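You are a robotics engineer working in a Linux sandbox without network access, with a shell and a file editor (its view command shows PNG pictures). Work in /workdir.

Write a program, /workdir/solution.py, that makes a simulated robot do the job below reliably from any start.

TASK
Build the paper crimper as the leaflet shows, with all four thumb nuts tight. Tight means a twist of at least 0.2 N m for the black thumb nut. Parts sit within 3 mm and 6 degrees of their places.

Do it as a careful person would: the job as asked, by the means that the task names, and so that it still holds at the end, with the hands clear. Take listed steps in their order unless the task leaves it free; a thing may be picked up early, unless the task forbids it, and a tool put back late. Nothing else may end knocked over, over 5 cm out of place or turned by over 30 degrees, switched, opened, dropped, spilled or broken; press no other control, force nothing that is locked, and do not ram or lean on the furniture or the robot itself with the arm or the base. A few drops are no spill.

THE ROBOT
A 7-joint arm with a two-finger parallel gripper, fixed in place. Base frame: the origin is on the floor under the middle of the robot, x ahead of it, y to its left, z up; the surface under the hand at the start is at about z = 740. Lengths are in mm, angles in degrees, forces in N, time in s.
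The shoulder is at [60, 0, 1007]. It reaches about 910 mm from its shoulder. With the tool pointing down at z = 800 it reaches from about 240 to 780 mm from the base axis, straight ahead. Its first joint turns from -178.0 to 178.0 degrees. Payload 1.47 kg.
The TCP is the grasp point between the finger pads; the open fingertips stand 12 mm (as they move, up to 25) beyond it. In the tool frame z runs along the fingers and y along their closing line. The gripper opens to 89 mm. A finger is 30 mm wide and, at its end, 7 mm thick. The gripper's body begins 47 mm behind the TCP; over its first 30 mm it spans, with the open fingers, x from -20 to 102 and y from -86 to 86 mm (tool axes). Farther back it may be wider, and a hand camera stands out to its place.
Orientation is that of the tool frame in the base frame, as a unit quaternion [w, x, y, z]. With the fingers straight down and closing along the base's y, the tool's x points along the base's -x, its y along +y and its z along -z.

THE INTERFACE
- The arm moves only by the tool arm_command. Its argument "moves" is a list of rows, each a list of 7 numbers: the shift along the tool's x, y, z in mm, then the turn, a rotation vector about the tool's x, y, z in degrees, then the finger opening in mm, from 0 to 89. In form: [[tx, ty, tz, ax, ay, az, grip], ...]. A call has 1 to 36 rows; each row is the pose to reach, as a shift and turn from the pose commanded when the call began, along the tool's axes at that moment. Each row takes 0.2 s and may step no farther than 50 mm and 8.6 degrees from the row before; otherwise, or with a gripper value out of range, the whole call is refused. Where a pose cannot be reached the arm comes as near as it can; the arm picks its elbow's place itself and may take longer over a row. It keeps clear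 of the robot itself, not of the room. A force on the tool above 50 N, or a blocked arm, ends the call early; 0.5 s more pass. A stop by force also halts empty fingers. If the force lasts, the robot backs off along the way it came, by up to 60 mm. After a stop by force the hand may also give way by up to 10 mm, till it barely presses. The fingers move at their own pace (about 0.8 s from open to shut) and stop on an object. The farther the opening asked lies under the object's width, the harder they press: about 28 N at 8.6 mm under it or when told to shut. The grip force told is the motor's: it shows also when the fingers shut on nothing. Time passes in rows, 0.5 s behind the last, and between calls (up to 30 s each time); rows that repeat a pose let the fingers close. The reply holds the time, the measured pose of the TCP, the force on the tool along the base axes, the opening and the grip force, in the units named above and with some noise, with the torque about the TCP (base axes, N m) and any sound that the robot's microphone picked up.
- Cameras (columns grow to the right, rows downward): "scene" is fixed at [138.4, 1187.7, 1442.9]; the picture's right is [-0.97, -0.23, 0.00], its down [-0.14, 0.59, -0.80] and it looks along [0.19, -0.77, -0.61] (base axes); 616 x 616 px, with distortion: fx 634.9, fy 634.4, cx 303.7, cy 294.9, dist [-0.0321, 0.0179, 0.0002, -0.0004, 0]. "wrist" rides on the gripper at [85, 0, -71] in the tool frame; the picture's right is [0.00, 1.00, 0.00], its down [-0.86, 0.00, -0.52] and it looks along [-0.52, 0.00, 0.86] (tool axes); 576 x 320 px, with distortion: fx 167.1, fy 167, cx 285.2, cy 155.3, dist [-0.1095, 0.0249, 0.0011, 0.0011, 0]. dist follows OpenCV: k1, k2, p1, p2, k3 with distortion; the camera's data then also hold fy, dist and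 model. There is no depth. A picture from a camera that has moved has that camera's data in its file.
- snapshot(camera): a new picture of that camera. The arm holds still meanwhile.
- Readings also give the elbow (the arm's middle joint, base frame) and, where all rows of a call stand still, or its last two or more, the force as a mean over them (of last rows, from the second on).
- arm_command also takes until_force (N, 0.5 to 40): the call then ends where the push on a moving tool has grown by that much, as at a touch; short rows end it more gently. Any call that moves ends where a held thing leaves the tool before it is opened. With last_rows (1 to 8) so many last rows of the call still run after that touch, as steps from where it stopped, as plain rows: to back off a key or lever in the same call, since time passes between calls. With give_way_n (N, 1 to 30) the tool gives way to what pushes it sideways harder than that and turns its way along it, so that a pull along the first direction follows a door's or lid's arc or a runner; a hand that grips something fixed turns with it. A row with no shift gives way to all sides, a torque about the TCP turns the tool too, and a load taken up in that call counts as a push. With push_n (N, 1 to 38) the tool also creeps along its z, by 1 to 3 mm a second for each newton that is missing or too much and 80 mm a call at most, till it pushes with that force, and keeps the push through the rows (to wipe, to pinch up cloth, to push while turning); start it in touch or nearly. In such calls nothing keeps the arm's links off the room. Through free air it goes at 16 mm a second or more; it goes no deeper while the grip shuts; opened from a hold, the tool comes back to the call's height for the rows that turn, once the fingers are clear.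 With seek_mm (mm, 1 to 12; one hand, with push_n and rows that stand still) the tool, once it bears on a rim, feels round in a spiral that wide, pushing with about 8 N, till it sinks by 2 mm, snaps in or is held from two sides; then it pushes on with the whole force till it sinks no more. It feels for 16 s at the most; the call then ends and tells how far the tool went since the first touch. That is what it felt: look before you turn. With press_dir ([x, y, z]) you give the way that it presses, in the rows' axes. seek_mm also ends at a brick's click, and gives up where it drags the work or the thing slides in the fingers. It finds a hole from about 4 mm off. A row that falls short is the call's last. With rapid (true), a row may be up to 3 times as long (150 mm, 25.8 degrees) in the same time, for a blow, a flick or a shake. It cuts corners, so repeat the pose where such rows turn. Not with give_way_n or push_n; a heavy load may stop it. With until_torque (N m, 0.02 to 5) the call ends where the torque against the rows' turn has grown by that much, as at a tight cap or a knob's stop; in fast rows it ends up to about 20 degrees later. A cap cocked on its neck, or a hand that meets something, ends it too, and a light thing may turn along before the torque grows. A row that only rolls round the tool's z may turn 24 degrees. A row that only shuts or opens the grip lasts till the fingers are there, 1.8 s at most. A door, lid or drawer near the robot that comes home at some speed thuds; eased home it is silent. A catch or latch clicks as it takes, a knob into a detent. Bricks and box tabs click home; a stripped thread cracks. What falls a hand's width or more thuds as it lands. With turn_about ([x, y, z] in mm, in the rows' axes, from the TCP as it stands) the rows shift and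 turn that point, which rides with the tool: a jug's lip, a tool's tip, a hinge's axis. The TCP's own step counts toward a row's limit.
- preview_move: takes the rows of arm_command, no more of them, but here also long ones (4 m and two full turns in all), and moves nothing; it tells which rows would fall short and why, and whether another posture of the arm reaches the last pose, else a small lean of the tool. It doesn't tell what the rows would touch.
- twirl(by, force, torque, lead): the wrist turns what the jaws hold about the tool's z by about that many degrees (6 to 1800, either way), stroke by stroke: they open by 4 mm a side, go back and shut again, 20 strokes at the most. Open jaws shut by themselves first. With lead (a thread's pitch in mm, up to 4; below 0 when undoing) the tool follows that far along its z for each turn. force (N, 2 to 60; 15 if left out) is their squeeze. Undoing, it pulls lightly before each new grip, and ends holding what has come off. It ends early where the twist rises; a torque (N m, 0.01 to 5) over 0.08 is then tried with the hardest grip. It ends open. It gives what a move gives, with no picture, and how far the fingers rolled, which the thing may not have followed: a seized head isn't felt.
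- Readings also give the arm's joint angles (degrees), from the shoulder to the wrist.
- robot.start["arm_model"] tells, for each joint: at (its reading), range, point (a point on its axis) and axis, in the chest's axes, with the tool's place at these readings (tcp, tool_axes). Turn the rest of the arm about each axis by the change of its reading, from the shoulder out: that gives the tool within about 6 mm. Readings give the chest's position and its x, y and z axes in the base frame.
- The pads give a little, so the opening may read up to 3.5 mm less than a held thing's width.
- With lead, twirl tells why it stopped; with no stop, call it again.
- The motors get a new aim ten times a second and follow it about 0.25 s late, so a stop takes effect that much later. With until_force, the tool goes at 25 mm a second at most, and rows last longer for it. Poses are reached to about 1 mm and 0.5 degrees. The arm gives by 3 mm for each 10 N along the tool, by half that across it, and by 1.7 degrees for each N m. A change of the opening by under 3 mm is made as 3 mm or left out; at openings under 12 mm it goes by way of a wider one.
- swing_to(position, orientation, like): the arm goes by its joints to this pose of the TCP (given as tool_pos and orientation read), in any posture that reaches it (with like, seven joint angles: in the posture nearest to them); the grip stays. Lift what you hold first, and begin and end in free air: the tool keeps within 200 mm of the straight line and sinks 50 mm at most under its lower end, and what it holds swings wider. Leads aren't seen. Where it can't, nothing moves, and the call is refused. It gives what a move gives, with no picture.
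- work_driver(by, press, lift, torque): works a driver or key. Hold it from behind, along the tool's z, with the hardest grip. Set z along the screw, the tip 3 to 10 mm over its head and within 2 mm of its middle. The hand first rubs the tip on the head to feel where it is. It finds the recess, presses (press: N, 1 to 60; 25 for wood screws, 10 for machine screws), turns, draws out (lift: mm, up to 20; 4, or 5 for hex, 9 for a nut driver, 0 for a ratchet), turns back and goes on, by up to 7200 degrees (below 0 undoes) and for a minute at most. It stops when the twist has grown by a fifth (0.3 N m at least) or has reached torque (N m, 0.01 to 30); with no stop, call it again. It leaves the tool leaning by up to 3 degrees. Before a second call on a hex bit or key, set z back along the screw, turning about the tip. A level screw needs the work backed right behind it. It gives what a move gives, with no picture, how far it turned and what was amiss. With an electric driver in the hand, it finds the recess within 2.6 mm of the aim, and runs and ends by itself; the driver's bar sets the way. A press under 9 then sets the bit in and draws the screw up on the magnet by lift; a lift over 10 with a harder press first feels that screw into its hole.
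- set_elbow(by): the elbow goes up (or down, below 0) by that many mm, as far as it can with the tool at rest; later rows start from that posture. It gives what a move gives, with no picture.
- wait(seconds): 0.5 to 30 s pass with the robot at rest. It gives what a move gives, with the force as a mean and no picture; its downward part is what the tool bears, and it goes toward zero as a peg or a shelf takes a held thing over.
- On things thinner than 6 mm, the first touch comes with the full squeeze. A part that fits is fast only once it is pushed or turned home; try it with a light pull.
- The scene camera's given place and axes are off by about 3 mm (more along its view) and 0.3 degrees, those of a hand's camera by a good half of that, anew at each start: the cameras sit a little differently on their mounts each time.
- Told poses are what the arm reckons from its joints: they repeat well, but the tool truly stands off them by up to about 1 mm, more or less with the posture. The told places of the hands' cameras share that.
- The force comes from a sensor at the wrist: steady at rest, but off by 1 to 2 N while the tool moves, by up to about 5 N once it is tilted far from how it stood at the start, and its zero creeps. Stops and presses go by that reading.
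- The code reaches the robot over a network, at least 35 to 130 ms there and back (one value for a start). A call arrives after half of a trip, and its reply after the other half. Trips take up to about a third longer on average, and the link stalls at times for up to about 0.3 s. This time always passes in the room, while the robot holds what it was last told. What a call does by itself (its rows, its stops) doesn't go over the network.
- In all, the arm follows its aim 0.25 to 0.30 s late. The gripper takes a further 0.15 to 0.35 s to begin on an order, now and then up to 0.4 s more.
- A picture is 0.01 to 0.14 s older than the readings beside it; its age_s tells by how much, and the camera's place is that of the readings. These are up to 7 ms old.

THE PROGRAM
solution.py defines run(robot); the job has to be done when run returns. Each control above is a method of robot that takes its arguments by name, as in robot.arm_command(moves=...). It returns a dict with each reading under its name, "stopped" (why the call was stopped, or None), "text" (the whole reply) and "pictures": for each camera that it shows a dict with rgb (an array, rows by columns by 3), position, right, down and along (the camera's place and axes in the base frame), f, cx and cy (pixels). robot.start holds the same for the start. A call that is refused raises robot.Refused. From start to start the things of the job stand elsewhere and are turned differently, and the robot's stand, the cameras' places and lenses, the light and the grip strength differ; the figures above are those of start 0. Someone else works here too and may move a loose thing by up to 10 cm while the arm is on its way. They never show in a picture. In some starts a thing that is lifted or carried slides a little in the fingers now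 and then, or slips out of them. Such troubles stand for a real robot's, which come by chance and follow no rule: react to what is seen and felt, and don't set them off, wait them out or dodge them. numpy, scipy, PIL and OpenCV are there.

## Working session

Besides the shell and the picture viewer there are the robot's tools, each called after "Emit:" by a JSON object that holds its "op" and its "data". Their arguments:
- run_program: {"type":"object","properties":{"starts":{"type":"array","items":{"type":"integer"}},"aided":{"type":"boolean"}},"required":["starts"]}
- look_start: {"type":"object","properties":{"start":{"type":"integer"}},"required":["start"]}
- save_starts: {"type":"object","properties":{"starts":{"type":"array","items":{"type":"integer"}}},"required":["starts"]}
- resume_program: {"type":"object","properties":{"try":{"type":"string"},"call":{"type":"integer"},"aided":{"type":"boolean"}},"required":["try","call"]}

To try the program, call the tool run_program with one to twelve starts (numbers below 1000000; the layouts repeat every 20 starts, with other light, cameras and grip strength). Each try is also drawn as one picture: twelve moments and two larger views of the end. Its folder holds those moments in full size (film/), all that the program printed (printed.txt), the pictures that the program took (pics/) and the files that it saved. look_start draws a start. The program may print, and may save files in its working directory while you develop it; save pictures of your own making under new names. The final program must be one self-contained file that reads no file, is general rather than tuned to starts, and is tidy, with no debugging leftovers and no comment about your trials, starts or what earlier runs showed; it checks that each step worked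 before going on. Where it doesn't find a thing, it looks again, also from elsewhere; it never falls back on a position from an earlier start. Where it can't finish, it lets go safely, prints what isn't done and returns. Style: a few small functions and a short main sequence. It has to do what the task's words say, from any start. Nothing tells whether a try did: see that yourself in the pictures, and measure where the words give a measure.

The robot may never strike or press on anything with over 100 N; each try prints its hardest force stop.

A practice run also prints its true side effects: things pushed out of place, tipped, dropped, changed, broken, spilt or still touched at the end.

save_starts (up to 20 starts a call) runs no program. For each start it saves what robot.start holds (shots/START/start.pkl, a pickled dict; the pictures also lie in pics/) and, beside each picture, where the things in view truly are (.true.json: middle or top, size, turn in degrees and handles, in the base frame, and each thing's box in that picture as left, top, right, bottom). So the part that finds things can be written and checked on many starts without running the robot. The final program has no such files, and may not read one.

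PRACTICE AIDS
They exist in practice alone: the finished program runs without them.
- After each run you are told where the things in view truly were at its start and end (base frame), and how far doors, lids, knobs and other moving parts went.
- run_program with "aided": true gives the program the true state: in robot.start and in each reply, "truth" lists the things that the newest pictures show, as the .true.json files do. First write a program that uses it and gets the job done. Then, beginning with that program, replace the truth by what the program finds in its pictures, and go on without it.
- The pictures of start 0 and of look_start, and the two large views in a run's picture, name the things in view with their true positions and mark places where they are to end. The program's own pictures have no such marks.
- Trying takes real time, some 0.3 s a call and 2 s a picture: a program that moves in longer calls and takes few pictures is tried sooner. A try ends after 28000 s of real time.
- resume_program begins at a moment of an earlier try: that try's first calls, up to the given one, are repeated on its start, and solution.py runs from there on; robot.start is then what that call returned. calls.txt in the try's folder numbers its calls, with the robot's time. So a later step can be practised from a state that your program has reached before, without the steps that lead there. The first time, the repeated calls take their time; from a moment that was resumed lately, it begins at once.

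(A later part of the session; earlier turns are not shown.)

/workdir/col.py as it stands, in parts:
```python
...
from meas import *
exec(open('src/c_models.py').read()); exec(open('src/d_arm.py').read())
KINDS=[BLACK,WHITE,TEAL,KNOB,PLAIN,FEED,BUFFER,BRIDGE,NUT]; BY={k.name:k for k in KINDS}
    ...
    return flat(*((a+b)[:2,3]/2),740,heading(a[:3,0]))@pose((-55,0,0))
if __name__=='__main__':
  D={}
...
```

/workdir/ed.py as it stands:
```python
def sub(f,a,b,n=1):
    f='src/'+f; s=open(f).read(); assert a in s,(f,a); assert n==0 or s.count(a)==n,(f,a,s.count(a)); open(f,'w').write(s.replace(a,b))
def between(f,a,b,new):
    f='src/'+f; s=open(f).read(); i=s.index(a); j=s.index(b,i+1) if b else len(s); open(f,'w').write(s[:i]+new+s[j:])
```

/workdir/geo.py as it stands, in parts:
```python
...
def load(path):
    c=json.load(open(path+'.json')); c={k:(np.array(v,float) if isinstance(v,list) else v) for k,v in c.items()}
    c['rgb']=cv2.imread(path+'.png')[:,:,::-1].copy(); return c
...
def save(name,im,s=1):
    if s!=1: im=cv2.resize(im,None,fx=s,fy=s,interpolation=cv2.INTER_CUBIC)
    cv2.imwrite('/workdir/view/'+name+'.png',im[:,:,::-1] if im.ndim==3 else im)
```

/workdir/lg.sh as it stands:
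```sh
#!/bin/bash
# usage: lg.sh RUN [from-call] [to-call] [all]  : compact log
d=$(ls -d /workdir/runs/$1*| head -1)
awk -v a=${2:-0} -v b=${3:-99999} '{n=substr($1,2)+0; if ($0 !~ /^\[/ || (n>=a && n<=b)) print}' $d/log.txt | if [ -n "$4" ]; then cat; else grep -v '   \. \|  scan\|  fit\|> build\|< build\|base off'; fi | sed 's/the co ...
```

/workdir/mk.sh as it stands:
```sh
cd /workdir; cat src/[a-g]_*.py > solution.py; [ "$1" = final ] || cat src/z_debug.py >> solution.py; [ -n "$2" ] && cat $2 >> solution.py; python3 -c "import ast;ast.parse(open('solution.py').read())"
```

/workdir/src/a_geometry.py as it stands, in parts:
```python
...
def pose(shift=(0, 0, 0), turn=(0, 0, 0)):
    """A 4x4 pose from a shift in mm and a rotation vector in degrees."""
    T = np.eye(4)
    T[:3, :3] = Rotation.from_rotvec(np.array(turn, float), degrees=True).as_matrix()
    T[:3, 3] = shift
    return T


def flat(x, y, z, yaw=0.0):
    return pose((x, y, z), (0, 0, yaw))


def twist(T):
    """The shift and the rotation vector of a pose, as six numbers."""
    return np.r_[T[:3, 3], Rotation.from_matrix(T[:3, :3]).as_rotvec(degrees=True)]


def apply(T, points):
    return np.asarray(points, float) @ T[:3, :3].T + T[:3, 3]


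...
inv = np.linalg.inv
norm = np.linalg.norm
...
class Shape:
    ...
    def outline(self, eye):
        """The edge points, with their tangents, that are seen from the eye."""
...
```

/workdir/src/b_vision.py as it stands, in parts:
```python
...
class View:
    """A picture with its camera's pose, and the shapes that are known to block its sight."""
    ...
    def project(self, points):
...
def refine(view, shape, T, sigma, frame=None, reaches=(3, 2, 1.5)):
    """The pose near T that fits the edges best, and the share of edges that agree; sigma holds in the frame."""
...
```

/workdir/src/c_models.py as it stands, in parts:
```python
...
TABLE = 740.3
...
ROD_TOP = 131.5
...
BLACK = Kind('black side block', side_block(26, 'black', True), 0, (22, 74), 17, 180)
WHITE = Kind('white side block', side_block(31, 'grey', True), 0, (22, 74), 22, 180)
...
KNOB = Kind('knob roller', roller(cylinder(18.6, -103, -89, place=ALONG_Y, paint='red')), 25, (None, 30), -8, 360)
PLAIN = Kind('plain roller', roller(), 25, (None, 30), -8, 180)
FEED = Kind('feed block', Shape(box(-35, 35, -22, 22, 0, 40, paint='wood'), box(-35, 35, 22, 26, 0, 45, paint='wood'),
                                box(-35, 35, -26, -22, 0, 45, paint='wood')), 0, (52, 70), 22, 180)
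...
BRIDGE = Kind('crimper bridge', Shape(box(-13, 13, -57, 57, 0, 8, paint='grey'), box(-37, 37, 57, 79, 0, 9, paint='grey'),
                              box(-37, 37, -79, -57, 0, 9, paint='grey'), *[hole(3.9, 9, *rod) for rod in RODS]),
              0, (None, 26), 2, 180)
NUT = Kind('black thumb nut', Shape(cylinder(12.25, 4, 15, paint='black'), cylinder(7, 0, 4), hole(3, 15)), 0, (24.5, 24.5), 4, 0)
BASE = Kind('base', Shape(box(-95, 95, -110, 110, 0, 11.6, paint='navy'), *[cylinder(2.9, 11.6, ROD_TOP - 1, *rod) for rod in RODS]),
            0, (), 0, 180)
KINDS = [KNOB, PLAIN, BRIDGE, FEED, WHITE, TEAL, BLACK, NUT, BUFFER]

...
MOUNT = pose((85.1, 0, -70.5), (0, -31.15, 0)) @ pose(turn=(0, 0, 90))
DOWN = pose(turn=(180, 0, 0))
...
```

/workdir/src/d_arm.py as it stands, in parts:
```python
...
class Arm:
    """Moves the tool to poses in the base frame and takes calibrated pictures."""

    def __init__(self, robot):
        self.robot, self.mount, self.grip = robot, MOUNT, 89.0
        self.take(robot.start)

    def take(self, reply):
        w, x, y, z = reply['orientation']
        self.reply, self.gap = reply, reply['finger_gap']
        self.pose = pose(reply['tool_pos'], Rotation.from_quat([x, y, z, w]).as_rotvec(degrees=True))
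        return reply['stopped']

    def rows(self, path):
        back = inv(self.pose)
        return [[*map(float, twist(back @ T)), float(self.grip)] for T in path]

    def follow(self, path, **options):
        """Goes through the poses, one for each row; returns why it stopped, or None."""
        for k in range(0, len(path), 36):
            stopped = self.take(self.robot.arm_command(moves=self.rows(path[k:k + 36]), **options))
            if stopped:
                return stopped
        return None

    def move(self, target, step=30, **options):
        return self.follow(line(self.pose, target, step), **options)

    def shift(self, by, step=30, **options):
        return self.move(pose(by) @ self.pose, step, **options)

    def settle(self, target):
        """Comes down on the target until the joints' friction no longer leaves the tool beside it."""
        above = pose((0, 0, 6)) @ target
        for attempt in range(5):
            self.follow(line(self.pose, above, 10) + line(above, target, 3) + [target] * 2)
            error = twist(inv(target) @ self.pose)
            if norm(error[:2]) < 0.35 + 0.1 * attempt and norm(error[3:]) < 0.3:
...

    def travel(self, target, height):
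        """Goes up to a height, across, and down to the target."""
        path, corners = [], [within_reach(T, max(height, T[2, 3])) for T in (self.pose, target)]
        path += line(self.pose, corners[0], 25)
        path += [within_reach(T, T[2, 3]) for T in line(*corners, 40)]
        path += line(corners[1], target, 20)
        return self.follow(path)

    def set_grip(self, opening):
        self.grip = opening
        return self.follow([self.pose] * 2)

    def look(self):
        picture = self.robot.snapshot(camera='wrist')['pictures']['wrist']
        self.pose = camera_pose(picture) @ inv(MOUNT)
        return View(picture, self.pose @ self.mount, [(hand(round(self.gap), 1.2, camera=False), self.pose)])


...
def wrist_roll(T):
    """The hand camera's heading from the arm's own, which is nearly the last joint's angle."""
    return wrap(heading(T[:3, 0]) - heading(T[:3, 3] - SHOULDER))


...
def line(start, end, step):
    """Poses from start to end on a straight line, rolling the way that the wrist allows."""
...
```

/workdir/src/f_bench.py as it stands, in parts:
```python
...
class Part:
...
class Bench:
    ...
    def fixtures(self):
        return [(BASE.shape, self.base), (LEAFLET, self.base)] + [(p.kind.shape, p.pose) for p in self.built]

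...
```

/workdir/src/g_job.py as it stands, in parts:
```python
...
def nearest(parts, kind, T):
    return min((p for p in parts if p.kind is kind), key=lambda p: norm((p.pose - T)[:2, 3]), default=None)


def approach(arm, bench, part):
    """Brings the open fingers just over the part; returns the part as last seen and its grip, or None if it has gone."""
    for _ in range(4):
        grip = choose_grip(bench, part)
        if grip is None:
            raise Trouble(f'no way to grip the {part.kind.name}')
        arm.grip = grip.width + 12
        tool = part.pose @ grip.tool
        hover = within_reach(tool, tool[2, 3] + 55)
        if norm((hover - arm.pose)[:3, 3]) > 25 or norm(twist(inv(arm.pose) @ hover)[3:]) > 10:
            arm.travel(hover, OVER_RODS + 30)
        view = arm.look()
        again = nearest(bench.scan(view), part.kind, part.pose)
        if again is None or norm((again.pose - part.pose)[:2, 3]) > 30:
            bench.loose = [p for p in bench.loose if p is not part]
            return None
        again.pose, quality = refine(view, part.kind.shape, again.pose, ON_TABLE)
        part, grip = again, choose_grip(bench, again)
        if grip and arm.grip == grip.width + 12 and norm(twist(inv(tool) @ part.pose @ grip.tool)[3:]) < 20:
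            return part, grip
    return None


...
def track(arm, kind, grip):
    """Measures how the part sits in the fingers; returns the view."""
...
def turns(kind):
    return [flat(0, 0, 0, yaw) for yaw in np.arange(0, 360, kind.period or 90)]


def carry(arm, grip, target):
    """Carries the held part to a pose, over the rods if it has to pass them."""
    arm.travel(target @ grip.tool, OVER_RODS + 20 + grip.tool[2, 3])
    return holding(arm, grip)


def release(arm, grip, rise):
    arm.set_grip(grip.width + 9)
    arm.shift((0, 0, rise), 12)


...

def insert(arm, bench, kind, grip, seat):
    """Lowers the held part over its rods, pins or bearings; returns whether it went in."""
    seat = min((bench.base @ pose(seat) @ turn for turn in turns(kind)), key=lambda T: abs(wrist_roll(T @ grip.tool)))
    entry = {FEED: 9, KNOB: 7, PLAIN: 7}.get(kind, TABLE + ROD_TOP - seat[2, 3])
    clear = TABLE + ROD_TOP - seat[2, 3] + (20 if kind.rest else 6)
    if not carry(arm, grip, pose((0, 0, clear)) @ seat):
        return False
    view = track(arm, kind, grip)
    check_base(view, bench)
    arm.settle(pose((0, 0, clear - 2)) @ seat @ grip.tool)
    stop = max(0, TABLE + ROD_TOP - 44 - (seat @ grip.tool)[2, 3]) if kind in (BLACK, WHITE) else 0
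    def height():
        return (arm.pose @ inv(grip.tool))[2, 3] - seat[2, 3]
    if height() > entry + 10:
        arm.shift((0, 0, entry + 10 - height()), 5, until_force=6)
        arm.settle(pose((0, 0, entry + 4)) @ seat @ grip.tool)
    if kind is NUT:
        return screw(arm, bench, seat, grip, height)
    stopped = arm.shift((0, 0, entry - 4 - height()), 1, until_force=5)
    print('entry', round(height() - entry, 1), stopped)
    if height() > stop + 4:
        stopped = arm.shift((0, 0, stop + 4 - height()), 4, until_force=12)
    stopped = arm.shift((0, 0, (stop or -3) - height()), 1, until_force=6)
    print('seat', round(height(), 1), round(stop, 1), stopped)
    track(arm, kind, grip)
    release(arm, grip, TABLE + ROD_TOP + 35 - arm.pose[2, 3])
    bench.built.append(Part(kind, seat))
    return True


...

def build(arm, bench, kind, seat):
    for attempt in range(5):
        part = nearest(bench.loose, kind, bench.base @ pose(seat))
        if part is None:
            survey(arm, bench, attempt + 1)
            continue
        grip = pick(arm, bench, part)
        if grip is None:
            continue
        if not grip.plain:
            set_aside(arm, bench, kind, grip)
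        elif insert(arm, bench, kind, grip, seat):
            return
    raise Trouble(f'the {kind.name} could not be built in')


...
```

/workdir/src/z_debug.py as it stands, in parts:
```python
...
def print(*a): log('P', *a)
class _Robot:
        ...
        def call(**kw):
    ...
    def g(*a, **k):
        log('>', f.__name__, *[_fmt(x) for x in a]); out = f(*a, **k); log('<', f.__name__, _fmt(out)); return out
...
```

View /workdir/runs/010_start17/film.png

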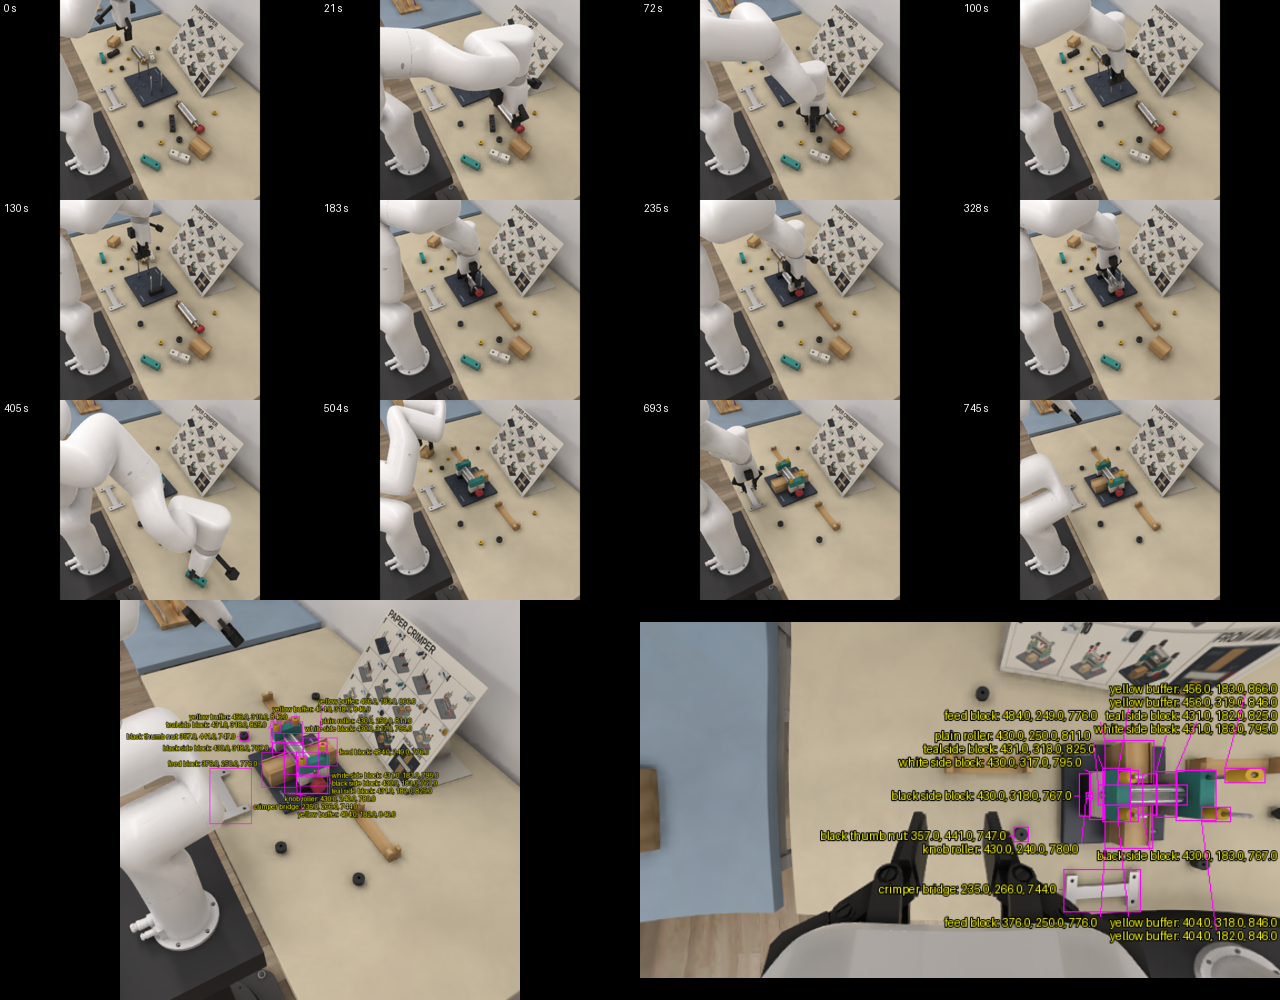

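```bash
cd /workdir && W=170 ./lg.sh 010 305 320 all; W=170 ./lg.sh 010 379 380 all; ls runs/010_start17/pics | sed -n '1,3p'; ls runs/010_start17/pics | wc -l; grep -n "snapshot" runs/010_start17/calls.txt | awk -F: '{print NR, $0}' | grep -E " (309|318|380) " ; sed -n 378,382p runs/010_start17/calls.txt | cut -c1-150
```

```text
[305 580s] . arm_c 2 [601.2, -45.8, 768.4] F [0.2, 0.3, 0.5] g 17.1 22.5 j [-6, 30, 1, 111, -1, 39, -4] 
[306 580s] fit yellow buffer held [ 0.26 0.16 0.02 0.01 0.9 -0. ] q=0.93
[307 582s] . arm_c 5 [601.0, -45.9, 803.5] F [0.2, 0.2, 0.0] g 17.1 22.6 j [-6, 26, 2, 111, -1, 43, -4] 
[307 582s] < pick grip(0.4,0.2,28.1 y-0.0 t0.8) w18 l0 True
[307 582s] > insert yellow buffer grip(0.4,0.2,28.1 y-0.0 t0.8) w18 l0 True [26 -68 99.00]
[308 586s] . arm_c 15 [455.5, 182.5, 906.1] F [0.2, 0.1, 0.3] g 17.1 22.2 j [10, -2, 15, 129, 1, 53, 24] 
[309 586s] fit yellow buffer held [-0.08 0.06 0.02 0. 0.09 0. ] q=0.97
[309 586s] fit base [-0.33 0.11 0.11 0. -0. -0.01] q=0.91
[309 586s] P base off [-0.33 0.11 0.11 0. -0. -0.01] 0.91
[310 588s] . arm_c 5 [457.8, 181.0, 904.1] F [0.2, 0.4, 0.5] g 17.1 22.9 j [9, -1, 15, 129, 1, 53, 24] 
[311 589s] . arm_c 5 [455.9, 182.1, 903.2] F [0.3, 0.3, 0.4] g 17.1 23.0 j [9, -2, 15, 130, 1, 52, 24] 
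[312 591s] . arm_c 5 [456.6, 182.4, 904.4] F [0.2, 0.2, 0.4] g 17.1 22.2 j [9, -1, 15, 129, 1, 53, 24] 
[313 593s] . arm_c 5 [456.0, 181.2, 904.0] F [-0.1, 0.5, 0.3] g 17.1 23.1 j [10, -2, 15, 129, 1, 53, 24] 
[314 594s] . arm_c 5 [457.3, 182.5, 903.1] F [0.1, 0.2, 0.4] g 17.1 22.7 j [9, -1, 15, 129, 1, 53, 24] 
[315 596s] . arm_c 8 [456.8, 182.9, 896.4] F [0.4, -0.2, 0.3] g 16.7 22.1 j [10, 0, 15, 130, 1, 52, 24] 
[315 596s] P entry -3.5 None
[316 598s] . arm_c 7 [457.1, 182.8, 886.9] F [-0.4, -0.1, 1.9] g 16.7 21.5 j [10, 0, 15, 130, 0, 50, 24] stopped in row 6: touch; 
[317 600s] . arm_c 23 [457.1, 182.8, 886.9] F [-0.1, 0.3, 0.7] g 16.7 22.1 j [10, 0, 15, 130, 0, 50, 24] stopped in row 5: touch; 
[317 600s] P seat 19.5 0 stopped in row 5: touch; 
[318 600s] fit yellow buffer held [-0.09 0.05 -0.02 0. -0.46 -0. ] q=0.69
[319 601s] . arm_c 2 [457.1, 182.8, 886.9] F [0.1, 0.3, 0.4] g 27.0 0.0 j [10, 0, 15, 130, 0, 50, 24] 
[320 602s] . arm_c 2 [456.9, 182.6, 906.7] F [-0.1, 0.3, 0.1] g 27.4 0.0 j [10, -2, 15, 129, 1, 53, 24] 
[320 602s] < insert True
[320 602s] < build None
[320 602s] > build yellow buffer [-26 68 99.00]
[320 602s] > pick yellow buffer(296.2,455.5,740.3 y0.0 t0.0)
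 File "solution.py", line 904, in run
 try: _run(_Robot(robot))
 ~~~~^^^^^^^^^^^^^^^
 File "solution.py", line 852, in run
 build(arm, bench, kind, seat)
 ~~~~~^^^^^^^^^^^^^^^^^^^^^^^^
 File "solution.py", line 887, in g
 log('>', f.__name__, *[_fmt(x) for x in a]); out = f(*a, **k); log('<', f.__name__, _fmt(out)); return out
 ~^^^^^^^^^
 File "solution.py", line 844, in build
 raise Trouble(f'the {kind.name} could not be built in')
<run_path>.Trouble: the crimper bridge could not be built in

[379 693s] . arm_c 21 [234.1, 264.1, 821.7] F [0.2, 0.3, 0.2] g 37.6 0.0 j [12, -20, 48, 158, 24, 38, -51] 
[380 693s] scan 0.1s
[380 693s] < pick None
[380 693s] > survey 3
 File "solution.py", line 904, in run
 try: _run(_Robot(robot))
 ~~~~^^^^^^^^^^^^^^^
 File "solution.py", line 852, in run
 build(arm, bench, kind, seat)
 ~~~~~^^^^^^^^^^^^^^^^^^^^^^^^
 File "solution.py", line 887, in g
 log('>', f.__name__, *[_fmt(x) for x in a]); out = f(*a, **k); log('<', f.__name__, _fmt(out)); return out
 ~^^^^^^^^^
 File "solution.py", line 844, in build
 raise Trouble(f'the {kind.name} could not be built in')
<run_path>.Trouble: the crimper bridge could not be built in

000_scene.json
000_scene.png
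000_wrist.json
240
378 686.2 s snapshot
379 692.9 s arm_command
380 693.0 s snapshot
381 698.3 s arm_command
382 698.3 s snapshot
```

```bash
cd /workdir && cat > src/x_exp.py <<'E'

def run(robot):
    import builtins
    arm = Arm(robot)
    arm.grip = 30
    for spot in [(456, 182, 935), (620, -100, 935)]:
        T = flat(*spot, 0) @ DOWN
        arm.travel(T, 950)
        def go(name, rows, **k):
            arm.take(robot.arm_command(moves=[[*map(float, r), 0, 0, 0, 30] for r in rows], **k))
            return (arm.pose[:3, 3] - T[:3, 3]).round(1).tolist()
        builtins.print('hold', [go('', [(0, 0, 0)] * 2) for _ in range(3)])
        builtins.print('updown', [go('', [(0, 0, -6), (0, 0, -3), (0, 0, 0), (0, 0, 0)]) for _ in range(5)])
        builtins.print('x+.3', [go('', [(0.3, 0, 0)] * 2) for _ in range(8)])
        builtins.print('x-.3', [go('', [(-0.3, 0, 0)] * 2) for _ in range(8)])
        builtins.print('y+.3', [go('', [(0, -0.3, 0)] * 2) for _ in range(8)])
        builtins.print('y-.3', [go('', [(0, 0.3, 0)] * 2) for _ in range(8)])
        def dither(a):
            return [(a * f * s, a * f * s2, a * f * s3) for f, s, s2, s3 in [(1, 1, 1, -1), (1, -1, -1, 1), (.7, 1, -1, 1), (.7, -1, 1, -1), (.4, 1, 1, 1), (.4, -1, -1, -1), (0, 0, 0, 0)]]
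        builtins.print('dither', [go('', dither(2)) for _ in range(4)])
        builtins.print('down', [go('', [(0, 0, k) for k in (1, 2, 3)]) for _ in range(8)])
E
bash mk.sh dbg src/x_exp.py
```

```text
(no output)
```

Emit:
{"op": "run_program", "data": {"starts": [17]}}

```text
start 17: the program ran to its end; ended at 132 s after 106 calls; force stops 0; side effects: none; picture: runs/011_start17/film.png
truly, at the start (base frame, mm): black side block middle [362.0, 582.0, 753.0], turned 108.0 degrees; black side block middle [404.0, -7.0, 753.0], turned 153.0 degrees; white side block middle [539.0, 443.0, 755.0], turned 163.0 degrees; white side block middle [348.0, -153.0, 755.0], turned 38.0 degrees; teal side block middle [291.0, 571.0, 754.0], turned 172.0 degrees; teal side block middle [242.0, -122.0, 754.0], turned 31.0 degrees; knob roller middle [484.0, -11.0, 765.0], turned -90.0 degrees; plain roller middle [486.0, 500.0, 765.0], turned -90.0 degrees; crimper bridge middle [235.0, 266.0, 744.0], turned -90.0 degrees; yellow buffer middle [420.0, 503.0, 747.0], turned 158.0 degrees; yellow buffer middle [297.0, 454.0, 747.0], turned 8.0 degrees; yellow buffer middle [318.0, -63.0, 747.0], turned 58.0 degrees; yellow buffer middle [601.0, -46.0, 747.0], turned 61.0 degrees; feed block middle [405.0, 683.0, 762.0], turned 126.0 degrees; feed block middle [435.0, -162.0, 762.0], turned 13.0 degrees; black thumb nut middle [357.0, 441.0, 747.0], turned 168.0 degrees
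truly, at the end (base frame, mm): black side block middle [362.0, 582.0, 753.0], turned 108.0 degrees; black side block middle [404.0, -7.0, 753.0], turned 153.0 degrees; white side block middle [539.0, 443.0, 755.0], turned 163.0 degrees; white side block middle [348.0, -153.0, 755.0], turned 38.0 degrees; teal side block middle [291.0, 571.0, 754.0], turned 172.0 degrees; teal side block middle [242.0, -122.0, 754.0], turned 31.0 degrees; knob roller middle [484.0, -11.0, 765.0], turned -90.0 degrees; plain roller middle [486.0, 500.0, 765.0], turned -90.0 degrees; crimper bridge middle [235.0, 266.0, 744.0], turned -90.0 degrees; yellow buffer middle [420.0, 503.0, 747.0], turned 158.0 degrees; yellow buffer middle [297.0, 454.0, 747.0], turned 8.0 degrees; yellow buffer middle [318.0, -63.0, 747.0], turned 58.0 degrees; yellow buffer middle [601.0, -46.0, 747.0], turned 61.0 degrees; feed block middle [405.0, 683.0, 762.0], turned 126.0 degrees; feed block middle [435.0, -162.0, 762.0], turned 13.0 degrees; black thumb nut middle [357.0, 441.0, 747.0], turned 168.0 degrees
hold [[-0.9, -0.3, 0.0], [-0.9, -0.2, 0.0], [-0.9, -0.2, 0.0]]
updown [[-0.2, -0.1, 0.0], [-0.1, 0.0, 0.2], [-0.1, 0.0, 0.6], [-0.2, -0.1, -0.3], [0.0, -0.1, -0.2]]
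x+.3 [[0.0, -0.1, 0.1], [0.0, -0.1, 0.0], [0.0, -0.1, 0.0], [0.6, -0.4, -0.2], [0.6, -0.4, -0.2], [0.6, -0.4, -0.2], [2.2, 0.0, -0.1], [2.2, 0.0, -0.1]]
x-.3 [[2.2, 0.0, -0.1], [2.2, 0.0, -0.1], [1.3, 0.2, -0.4], [1.4, 0.2, -0.4], [1.4, 0.2, -0.4], [0.1, -0.3, -0.2], [0.1, -0.3, -0.3], [0.1, -0.3, -0.2]]
y+.3 [[0.1, -0.3, -0.2], [0.1, -0.3, -0.2], [-0.3, 1.3, -0.5], [-0.3, 1.2, -0.4], [-0.3, 1.2, -0.5], [-0.3, 1.2, -0.5], [0.1, 2.0, -0.5], [0.1, 2.0, -0.4]]
y-.3 [[0.1, 2.0, -0.5], [0.1, 2.0, -0.5], [-0.6, 0.9, -0.3], [-0.6, 1.0, -0.4], [-0.6, 1.0, -0.4], [-0.6, 1.0, -0.4], [-0.1, 0.0, -0.4], [-0.1, 0.1, -0.4]]
dither [[0.0, -0.3, -0.4], [0.1, 0.2, 0.1], [-0.3, 0.4, 0.0], [-0.6, 0.2, -0.2]]
down [[-0.5, 0.1, -2.5], [-0.5, 0.2, -6.0], [-0.4, 0.1, -9.2], [-0.1, 0.2, -11.9], [-0.2, 0.2, -15.0], [-0.2, 0.4, -18.6], [-0.2, 0.0, -20.7], [-0.1, -0.2, -24.0]]
hold [[0.3, 0.2, 0.7], [0.3, 0.2, 0.8], [0.3, 0.2, 0.8]]
updown [[0.5, 0.2, 0.8], [0.4, 0.2, 0.7], [0.4, 0.1, 0.8], [0.4, 0.1, 1.1], [0.1, 0.0, 0.6]]
x+.3 [[0.1, 0.0, 0.8], [0.5, 0.8, 0.6], [1.4, 0.4, 0.5], [1.4, 0.4, 0.6], [1.4, 0.4, 0.6], [1.4, 0.4, 0.6], [2.2, -0.1, 0.7], [2.2, 0.0, 0.7]]
x-.3 [[2.2, -0.1, 0.7], [2.2, -0.1, 0.7], [1.4, 0.3, 0.6], [1.4, 0.3, 0.6], [1.4, 0.3, 0.6], [1.4, 0.3, 0.6], [0.5, 0.8, 0.6], [0.2, -0.2, 0.2]]
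y+.3 [[0.6, 1.0, 0.4], [0.5, 0.9, 0.4], [0.5, 0.9, 0.4], [-0.4, 1.4, 0.8], [0.2, 2.0, 0.5], [0.2, 1.9, 0.6], [0.2, 1.9, 0.6], [0.7, 2.8, 0.7]]
y-.3 [[0.7, 2.7, 0.8], [0.3, 1.9, 0.6], [0.4, 1.9, 0.5], [0.4, 1.9, 0.6], [-0.3, 1.2, 0.7], [-0.2, 1.2, 0.6], [0.5, 0.7, 0.7], [0.2, -0.1, 0.4]]
dither [[0.1, 0.8, 0.4], [-0.4, 0.1, 0.5], [-0.3, -0.1, 1.0], [0.2, 0.0, 0.2]]
down [[0.0, -0.1, -2.9], [0.5, -0.1, -5.9], [0.1, -0.2, -8.9], [0.3, -0.2, -11.2], [0.4, -0.3, -14.4], [0.2, -0.3, -17.7], [0.4, 0.1, -20.6], [0.6, 0.1, -23.2]]
```

```bash
cd /workdir && cat > pic.py <<'E'
"""pic.py RUN call [call...] : tiles the wrist pictures taken at these calls, with fits drawn"""
import sys, glob, json, pickle, numpy as np, cv2
from PIL import Image
src=''.join(open(f).read() for f in sorted(glob.glob('/workdir/src/[a-g]_*.py'))); exec(src)
def rundir(r): return glob.glob(f'/workdir/runs/{r}*')[0]
def picture(r, call):
    d=rundir(r); calls=[l.split() for l in open(d+'/calls.txt') if l[0].isdigit()]
    k=sum(1 for c in calls if c[-1]=='snapshot' and int(c[0])<=call)
    f=sorted(glob.glob(d+'/pics/%03d_*.png'%k))[-1]; j=json.load(open(f[:-4]+'.json'))
    j['rgb']=np.array(Image.open(f).convert('RGB')); return j
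def fits(r): return pickle.load(open(rundir(r)+'/fits.pkl','rb'))
def shape_of(name): return next(k.shape for k in KINDS+[BASE] if k.name==name)
if __name__=='__main__':
    r=sys.argv[1]; args=sys.argv[2:]; S=2 if len(args)<=2 else 1; crop=None; draw=True
    if args[0]=='raw': draw=False; args=args[1:]
    if ',' in args[0]: crop=[int(v) for v in args[0].split(',')]; args=args[1:]; S=crop[4]
    tiles=[]
    for c in map(int,args):
        p=picture(r,c); im=cv2.resize(p['rgb'],None,fx=S,fy=S,interpolation=cv2.INTER_CUBIC)
        for f in fits(r) if draw else []:
            if f['n']==c and f['name']!='?':
                v=View(p,f['camera']); sh=shape_of(f['name']); pts,_=sh.outline(apply(inv(f['T']),v.eye))
                for u in v.project(apply(f['T'],pts)): cv2.circle(im,tuple(np.round((u+.5)*S-.5).astype(int).clip(-999,9999).tolist()),0,(255,0,0),-1)
        if crop: im=im[crop[1]*S:crop[3]*S,crop[0]*S:crop[2]*S].copy()
        cv2.putText(im,str(c),(3,14),0,.5,(255,0,255),1); tiles.append(im)
    n=max(1,min(len(tiles),1250//tiles[0].shape[1]))
    while len(tiles)%n: tiles.append(0*tiles[0])
    Image.fromarray(np.vstack([np.hstack(tiles[i:i+n]) for i in range(0,len(tiles),n)])).save('/workdir/view/p.png')
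E
head -c 400 runs/010_start17/pics/005_wrist.json; echo; python3 pic.py 010 380 309 318 238
```

```text
head: cannot open 'runs/010_start17/pics/005_wrist.json' for reading: No such file or directory
Traceback (most recent call last):
  File "/workdir/pic.py", line 19, in <module>
    p=picture(r,c); im=cv2.resize(p['rgb'],None,fx=S,fy=S,interpolation=cv2.INTER_CUBIC)
  File "/workdir/pic.py", line 9, in picture
    f=sorted(glob.glob(d+'/pics/%03d_*.png'%k))[-1]; j=json.load(open(f[:-4]+'.json'))
      ~~~~~~~~~~~~~~~~~~~~~~~~~~~~~~~~~~~~~~~~~^^^^
IndexError: list index out of range
```

View /workdir/view/p.png

```text
The path /workdir/view/p.png does not exist. Please provide a valid path.
```

```bash
cd /workdir && ls runs/010_start17/pics | grep png | tr '\n' ' ' | cut -c1-700; echo; grep -c snapshot runs/010_start17/calls.txt; ls runs/010_start17 runs/010_start17/film; cat runs/010_start17/pics/$(ls runs/010_start17/pics | grep json | sed -n 6p)
```

```text
000_scene.png 000_wrist.png 001_scene.png 002_wrist.png 004_wrist.png 007_wrist.png 009_wrist.png 012_wrist.png 015_wrist.png 017_wrist.png 020_wrist.png 022_wrist.png 025_wrist.png 027_wrist.png 030_wrist.png 033_wrist.png 036_wrist.png 038_wrist.png 042_wrist.png 046_wrist.png 061_wrist.png 066_wrist.png 068_wrist.png 072_wrist.png 075_wrist.png 086_wrist.png 091_wrist.png 094_wrist.png 097_wrist.png 101_wrist.png 113_wrist.png 117_wrist.png 120_wrist.png 122_wrist.png 125_wrist.png 129_wrist.png 142_wrist.png 146_wrist.png 148_wrist.png 152_wrist.png 155_wrist.png 168_wrist.png 173_wrist.png 175_wrist.png 177_wrist.png 180_wrist.png 183_wrist.png 197_wrist.png 201_wrist.png 203_wrist.png 

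118
runs/010_start17:
calls.txt
film
film.png
fits.pkl
log.txt
pics
printed.txt
solution.py

runs/010_start17/film:
00_0s.png
01_21s.png
02_72s.png
03_100s.png
04_130s.png
05_183s.png
06_235s.png
07_328s.png
08_405s.png
09_504s.png
10_693s.png
11_745s.png
{"position": [439.9, 306.6, 985.5], "right": [0.981, -0.1939, 0.0042], "down": [-0.1682, -0.8396, 0.5165], "along": [-0.0966, -0.5074, -0.8562], "f": 167.1, "cx": 285.2, "cy": 155.3, "fy": 167.0, "dist": [-0.1095, 0.0249, 0.0011, 0.0011, 0], "model": "radial", "age_s": 0.122}
```

```bash
cd /workdir && sed -i "s/%03d_\*.png'%k/%03d_*.png'%call/" pic.py && python3 pic.py 010 380 309 318 240
```

```text
Traceback (most recent call last):
  File "/workdir/pic.py", line 19, in <module>
    p=picture(r,c); im=cv2.resize(p['rgb'],None,fx=S,fy=S,interpolation=cv2.INTER_CUBIC)
  File "/workdir/pic.py", line 9, in picture
    f=sorted(glob.glob(d+'/pics/%03d_*.png'%call))[-1]; j=json.load(open(f[:-4]+'.json'))
      ~~~~~~~~~~~~~~~~~~~~~~~~~~~~~~~~~~~~~~~~~~~~^^^^
IndexError: list index out of range
```

View /workdir/view/p.png

```text
The path /workdir/view/p.png does not exist. Please provide a valid path.
```

```bash
cd /workdir && ls runs/010_start17/pics | grep png | tail -32 | tr '\n' ' '; echo; grep snapshot runs/010_start17/calls.txt | tail -30 | cut -d' ' -f1 | tr '\n' ' ';echo; grep snapshot runs/010_start17/calls.txt | head -30 | cut -d' ' -f1 | tr '\n' ' '
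```

```text
384_wrist.png 388_wrist.png 390_wrist.png 393_wrist.png 396_wrist.png 406_wrist.png 410_wrist.png 412_wrist.png 414_wrist.png 416_wrist.png 418_wrist.png 420_wrist.png 422_wrist.png 424_wrist.png 427_wrist.png 429_wrist.png 431_wrist.png 433_wrist.png 435_wrist.png 437_wrist.png 439_wrist.png 441_wrist.png 443_wrist.png 445_wrist.png 447_wrist.png 449_wrist.png 452_wrist.png 454_wrist.png 456_wrist.png 458_wrist.png 460_wrist.png 462_wrist.png 
345 348 351 360 364 366 368 370 372 374 376 378 380 382 384 386 388 390 392 394 396 398 400 402 404 406 408 410 412 414 
1 2 4 6 8 10 12 14 16 18 20 22 24 26 28 30 33 36 47 51 53 56 59 68 72 74 77 80 90 94 
```

```bash
cd /workdir && python3 - <<'E'
s=open('pic.py').read()
s=s.replace("f=sorted(glob.glob(d+'/pics/%03d_*.png'%call))[-1]","f=sorted((g for g in glob.glob(d+'/pics/*.png') if '/000_' not in g), key=lambda g:int(g.split('/')[-1].split('_')[0]))[k-1]")
open('pic.py','w').write(s)
E
python3 pic.py 010 380 309 318 240
```

```text
(no output)
```

View /workdir/view/p.png

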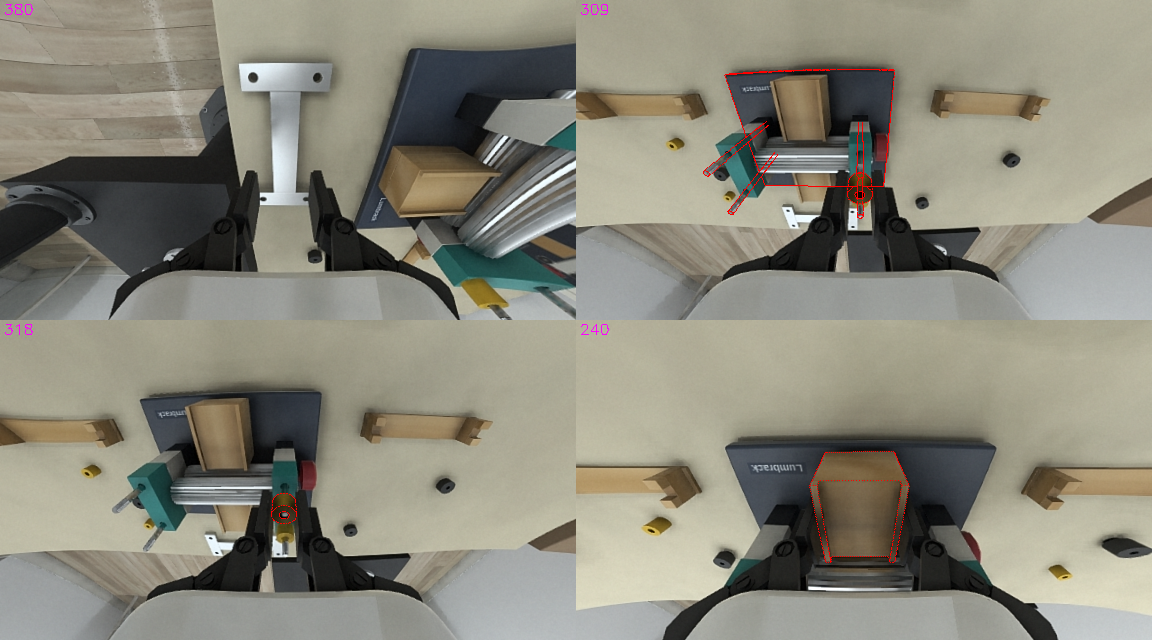

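```bash
cd /workdir
python3 - <<'E'
from ed import *
between('d_arm.py','    def __init__','    def travel','''    def __init__(self, robot):
        self.robot, self.mount, self.grip = robot, MOUNT, 89.0
        self.take(robot.start)

    def take(self, reply, aim=None):
        """Notes a reply. The joints move in small steps, so the aim is only drawn part way to the measured pose."""
        w, x, y, z = reply['orientation']
        self.reply, self.gap = reply, reply['finger_gap']
        self.pose = pose(reply['tool_pos'], Rotation.from_quat([x, y, z, w]).as_rotvec(degrees=True))
        self.aim = self.pose
        if aim is not None:
            if reply['stopped']:
                aim = pose((0, 0, self.pose[2, 3] - aim[2, 3])) @ aim
            off = twist(inv(aim) @ self.pose)
            if norm(off[:3]) < 2.5 and norm(off[3:]) < 1:
                self.aim = aim @ pose(*np.split(off * (0.2 if norm(reply['force']) < 3.5 else 0), 2))
        return reply['stopped']

    def follow(self, path, **options):
        """Goes through the poses, one for each row; returns why it stopped, or None."""
        for k in range(0, len(path), 36):
            rows = [[*map(float, twist(inv(self.aim) @ T)), float(self.grip)] for T in path[k:k + 36]]
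            stopped = self.take(self.robot.arm_command(moves=rows, **options), path[k:k + 36][-1])
            if stopped:
                return stopped
        return None

    def move(self, target, step=30, **options):
        return self.follow(line(self.aim, target, step), **options)

    def shift(self, by, step=30, **options):
        return self.move(pose(by) @ self.aim, step, **options)

''')
sub('d_arm.py',"for T in (self.pose, target)]","for T in (self.aim, target)]")
sub('d_arm.py',"path += line(self.pose, corners[0], 25)","path += line(self.aim, corners[0], 25)")
sub('d_arm.py',"self.follow([self.pose] * 2)","self.follow([self.aim] * 2)")
sub('g_job.py',"tool[2, 3] + 55)","tool[2, 3] + 45 + part.kind.shape.radius)")
between('g_job.py','def insert','def build','''def lower(arm, target, step, slack):
    """Goes down to the target, feeling round where the held part catches; returns whether it got within slack of it."""
    for radius in (0.8, 1.1, 1.4, 1.7, 2.0, None):
        arm.move(target, step, until_force=6)
        if arm.pose[2, 3] < target[2, 3] + slack:
            return True
        if radius is None:
            return False
        print('caught', round(arm.pose[2, 3] - target[2, 3], 1), (arm.pose - target)[:2, 3].round(1))
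        centre = pose((0, 0, arm.pose[2, 3] - target[2, 3] - 1.2)) @ target
        arm.follow([pose(radius * np.sin(a / 6) * np.array([np.cos(a), np.sin(a), 0])) @ centre @ flat(0, 0, 0, 0.6 * np.sin(2.5 * a))
                    for a in np.linspace(0, 6 * np.pi, 22)])


def insert(arm, bench, kind, grip, seat):
    """Lowers the held part over its rods, pins or bearings; returns whether it went in."""
    seat = min((bench.base @ pose(seat) @ turn for turn in turns(kind)), key=lambda T: abs(wrist_roll(T @ grip.tool)))
    top = TABLE + ROD_TOP - seat[2, 3]
    entry = {FEED: 9, KNOB: 7, PLAIN: 7}.get(kind, top)

    def tool(height):
        return pose((0, 0, height)) @ seat @ grip.tool
    if not carry(arm, grip, pose((0, 0, top + (20 if kind.rest else 6))) @ seat):
        return False
    view = track(arm, kind, grip)
    check_base(view, bench)
    arm.move(tool(top + (20 if kind.rest else 5)), 5)
    if entry < top:
        arm.move(tool(entry + 5), 5, until_force=6)
    if kind is NUT:
        return screw(arm, bench, seat, grip, tool)
    stop = max(0, TABLE + ROD_TOP - 44 - tool(0)[2, 3]) if kind in (BLACK, WHITE) else 0
    ok = lower(arm, tool(max(entry - 17, 3)), 1.5, 1.5)
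    ok = ok and lower(arm, tool(stop + 3), 4, 1.5)
    ok = ok and lower(arm, tool(stop or -3), 1, 1.5 if stop else 4.5)
    print('seat', ok, round(arm.pose[2, 3] - tool(0)[2, 3], 1), round(stop, 1))
    track(arm, kind, grip)
    release(arm, grip, TABLE + ROD_TOP + 35 - arm.pose[2, 3])
    bench.built.append(Part(kind, seat))
    refine(arm.look(), kind.shape, seat, (1, 1, 2, 1, 1, 1))
    return True


def check_base(view, bench):
    view.blockers += bench.fixtures()[2:]
    T, q = refine(view, BASE.shape, bench.base, (1, 1, 0.3, 0.02, 0.02, 0.3), reaches=(2, 1.5))


def screw(arm, bench, seat, grip, tool):
    stopped = arm.move(tool(0), 0.7, until_force=3)
    print('nut touch', round(arm.pose[2, 3] - tool(0)[2, 3], 1), stopped)
    for _ in range(5):
        arm.take(arm.robot.twirl(by=1800, force=15, torque=0.35, lead=1.0))
        print('twirl', (arm.pose - tool(0))[:3, 3].round(1), arm.reply['stopped'])
        arm.look()
        if arm.reply['stopped']:
            break
    release(arm, grip, 40)
    bench.built.append(Part(NUT, seat))
    refine(arm.look(), NUT.shape, seat, (1, 1, 2, 1, 1, 1))
    return True


''')
E
sed -i "s/if (\$0 !~ \/^\\\\\[\/ ||/if ((\$0 !~ \/^\\\\[\/ \&\& b==99999 \&\& \$0 !~ \/^ *[~^]\/) ||/" lg.sh; cat lg.sh | sed -n 4p | cut -c1-200; bash mk.sh
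```

```text
awk -v a=${2:-0} -v b=${3:-99999} '{n=substr($1,2)+0; if (($0 !~ /^\[/ && b==99999 && $0 !~ /^ *[~^]/) || (n>=a && n<=b)) print}' $d/log.txt | if [ -n "$4" ]; then cat; else grep -v '   \. \|  scan\| 
```

Emit:
{"op": "run_program", "data": {"starts": [17]}}

```text
start 17: the program ran to its end; ended at 259 s after 146 calls; force stops 0; side effects: none; picture: runs/012_start17/film.png
truly, at the start (base frame, mm): black side block middle [362.0, 582.0, 753.0], turned 108.0 degrees; black side block middle [404.0, -7.0, 753.0], turned 153.0 degrees; white side block middle [539.0, 443.0, 755.0], turned 163.0 degrees; white side block middle [348.0, -153.0, 755.0], turned 38.0 degrees; teal side block middle [291.0, 571.0, 754.0], turned 172.0 degrees; teal side block middle [242.0, -122.0, 754.0], turned 31.0 degrees; knob roller middle [484.0, -11.0, 765.0], turned -90.0 degrees; plain roller middle [486.0, 500.0, 765.0], turned -90.0 degrees; crimper bridge middle [235.0, 266.0, 744.0], turned -90.0 degrees; yellow buffer middle [420.0, 503.0, 747.0], turned 158.0 degrees; yellow buffer middle [297.0, 454.0, 747.0], turned 8.0 degrees; yellow buffer middle [318.0, -63.0, 747.0], turned 58.0 degrees; yellow buffer middle [601.0, -46.0, 747.0], turned 61.0 degrees; feed block middle [405.0, 683.0, 762.0], turned 126.0 degrees; feed block middle [435.0, -162.0, 762.0], turned 13.0 degrees; black thumb nut middle [357.0, 441.0, 747.0], turned 168.0 degrees
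truly, at the end (base frame, mm): black side block middle [430.0, 318.0, 767.0], turned 90.0 degrees; black side block middle [430.0, 182.0, 767.0], turned 90.0 degrees; white side block middle [430.0, 182.0, 795.0], turned 90.0 degrees; white side block middle [430.0, 318.0, 795.0], turned 90.0 degrees; teal side block middle [242.0, -122.0, 754.0], turned 31.0 degrees; knob roller middle [430.0, 239.0, 780.0], turned -90.0 degrees; plain roller middle [486.0, 500.0, 765.0], turned -90.0 degrees; crimper bridge middle [235.0, 266.0, 744.0], turned -90.0 degrees; yellow buffer middle [420.0, 503.0, 747.0], turned 158.0 degrees; yellow buffer middle [318.0, -63.0, 747.0], turned 58.0 degrees; yellow buffer middle [601.0, -46.0, 747.0], turned 61.0 degrees; feed block middle [405.0, 683.0, 762.0], turned 126.0 degrees; feed block middle [435.0, -162.0, 762.0], turned 13.0 degrees; black thumb nut middle [357.0, 441.0, 747.0], turned 168.0 degrees; black thumb nut middle [616.0, 510.0, 747.0], turned 60.0 degrees; black thumb nut middle [287.0, 58.0, 747.0], turned -72.0 degrees
EXC Trouble('the plain roller could not be built in')
```

```bash
cd /workdir && W=200 ./lg.sh 012 0 9999 all | grep -v "   \.\| \. arm" | grep "P \|pick plain\|scan.*plaler\|< pick None" | cut -c1-170 | head -50
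```

```text
[12 20s] scan knoler(484,-1) plaler(253,215) feeock(435,-163) whiock(348,-154) teaock(244,-123) blaock(404,-10) blanut(390,-88) blanut(288,56) yelfer(320,-66) 2.7s
[16 30s] scan knoler(483,1) plaler(252,238) feeock(436,-161) whiock(348,-152) teaock(244,-120) teaock(294,562) blaock(406,-5) blaock(364,579) blanut(289,58) blanut(389,-8
[18 34s] scan knoler(482,1) plaler(487,500) feeock(435,-160) whiock(539,441) whiock(347,-153) teaock(293,568) blaock(403,-5) blaock(361,581) blanut(287,59) blanut(391,-85
[20 40s] scan plaler(485,501) plaler(253,295) feeock(406,680) teaock(293,569) blaock(405,-4) blaock(363,580) blanut(359,439) blanut(289,61) blanut(391,-85) yelfer(299,454
[22 45s] scan knoler(483,9) plaler(486,500) feeock(406,681) feeock(432,-139) whiock(538,442) teaock(242,-120) blaock(405,-5) blanut(358,440) blanut(286,58) blanut(390,-86
[24 52s] scan plaler(486,499) plaler(252,311) feeock(406,683) teaock(294,571) blaock(364,582) blanut(358,442) yelfer(298,456) yelfer(422,502) 2.4s
[26 56s] scan plaler(486,500) feeock(406,683) whiock(538,442) whiock(246,226) teaock(294,572) blaock(365,583) blanut(358,442) yelfer(420,505) 2.9s
[40 88s] P seat True 32.0 31.1
[46 96s] scan plaler(486,500) feeock(406,683) blaock(362,582) blanut(358,441) yelfer(298,456) yelfer(420,502) 1.3s
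[56 114s] P caught 3.6 [0.7 0.3]
[60 125s] P seat True 31.3 31.2
[79 157s] P seat True 0.2 0
[85 164s] < pick None
[87 168s] scan plaler(487,499) whiock(540,444) blanut(360,442) yelfer(297,456) yelfer(421,504) 0.7s
[99 191s] P seat True 0.6 0.4
[117 222s] P seat True -0.0 0
[121 226s] > pick plain roller(252.2,311.1,765.3 y0.0 t0.0)
[123 230s] scan plaler(238,296) blanut(285,62) 0.3s
[126 234s] < pick None
[126 234s] > pick plain roller(239.5,298.1,765.3 y-0.2 t0.0)
[128 236s] scan plaler(236,297) 0.6s
[131 240s] < pick None
[131 240s] > pick plain roller(239.5,295.0,765.3 y-0.3 t0.0)
[133 242s] scan plaler(235,296) 0.6s
[136 247s] < pick None
[136 247s] > pick plain roller(235.7,297.3,765.3 y1.3 t0.0)
[138 248s] scan plaler(234,295) blanut(285,61) 0.6s
[141 253s] < pick None
[141 253s] > pick plain roller(230.4,294.7,765.3 y0.1 t0.0)
[143 255s] scan plaler(234,294) 0.6s
[146 260s] < pick None
```

```bash
cd /workdir && python3 - <<'E'
from ed import *
sub('c_models.py',"KINDS = [KNOB, PLAIN, BRIDGE,","KINDS = [BRIDGE, KNOB, PLAIN,")
sub('g_job.py',"part = nearest(bench.loose, kind, bench.base @ pose(seat))","part = nearest(bench.loose, kind, arm.pose)")
E
bash mk.sh
```

```text
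(no output)
```

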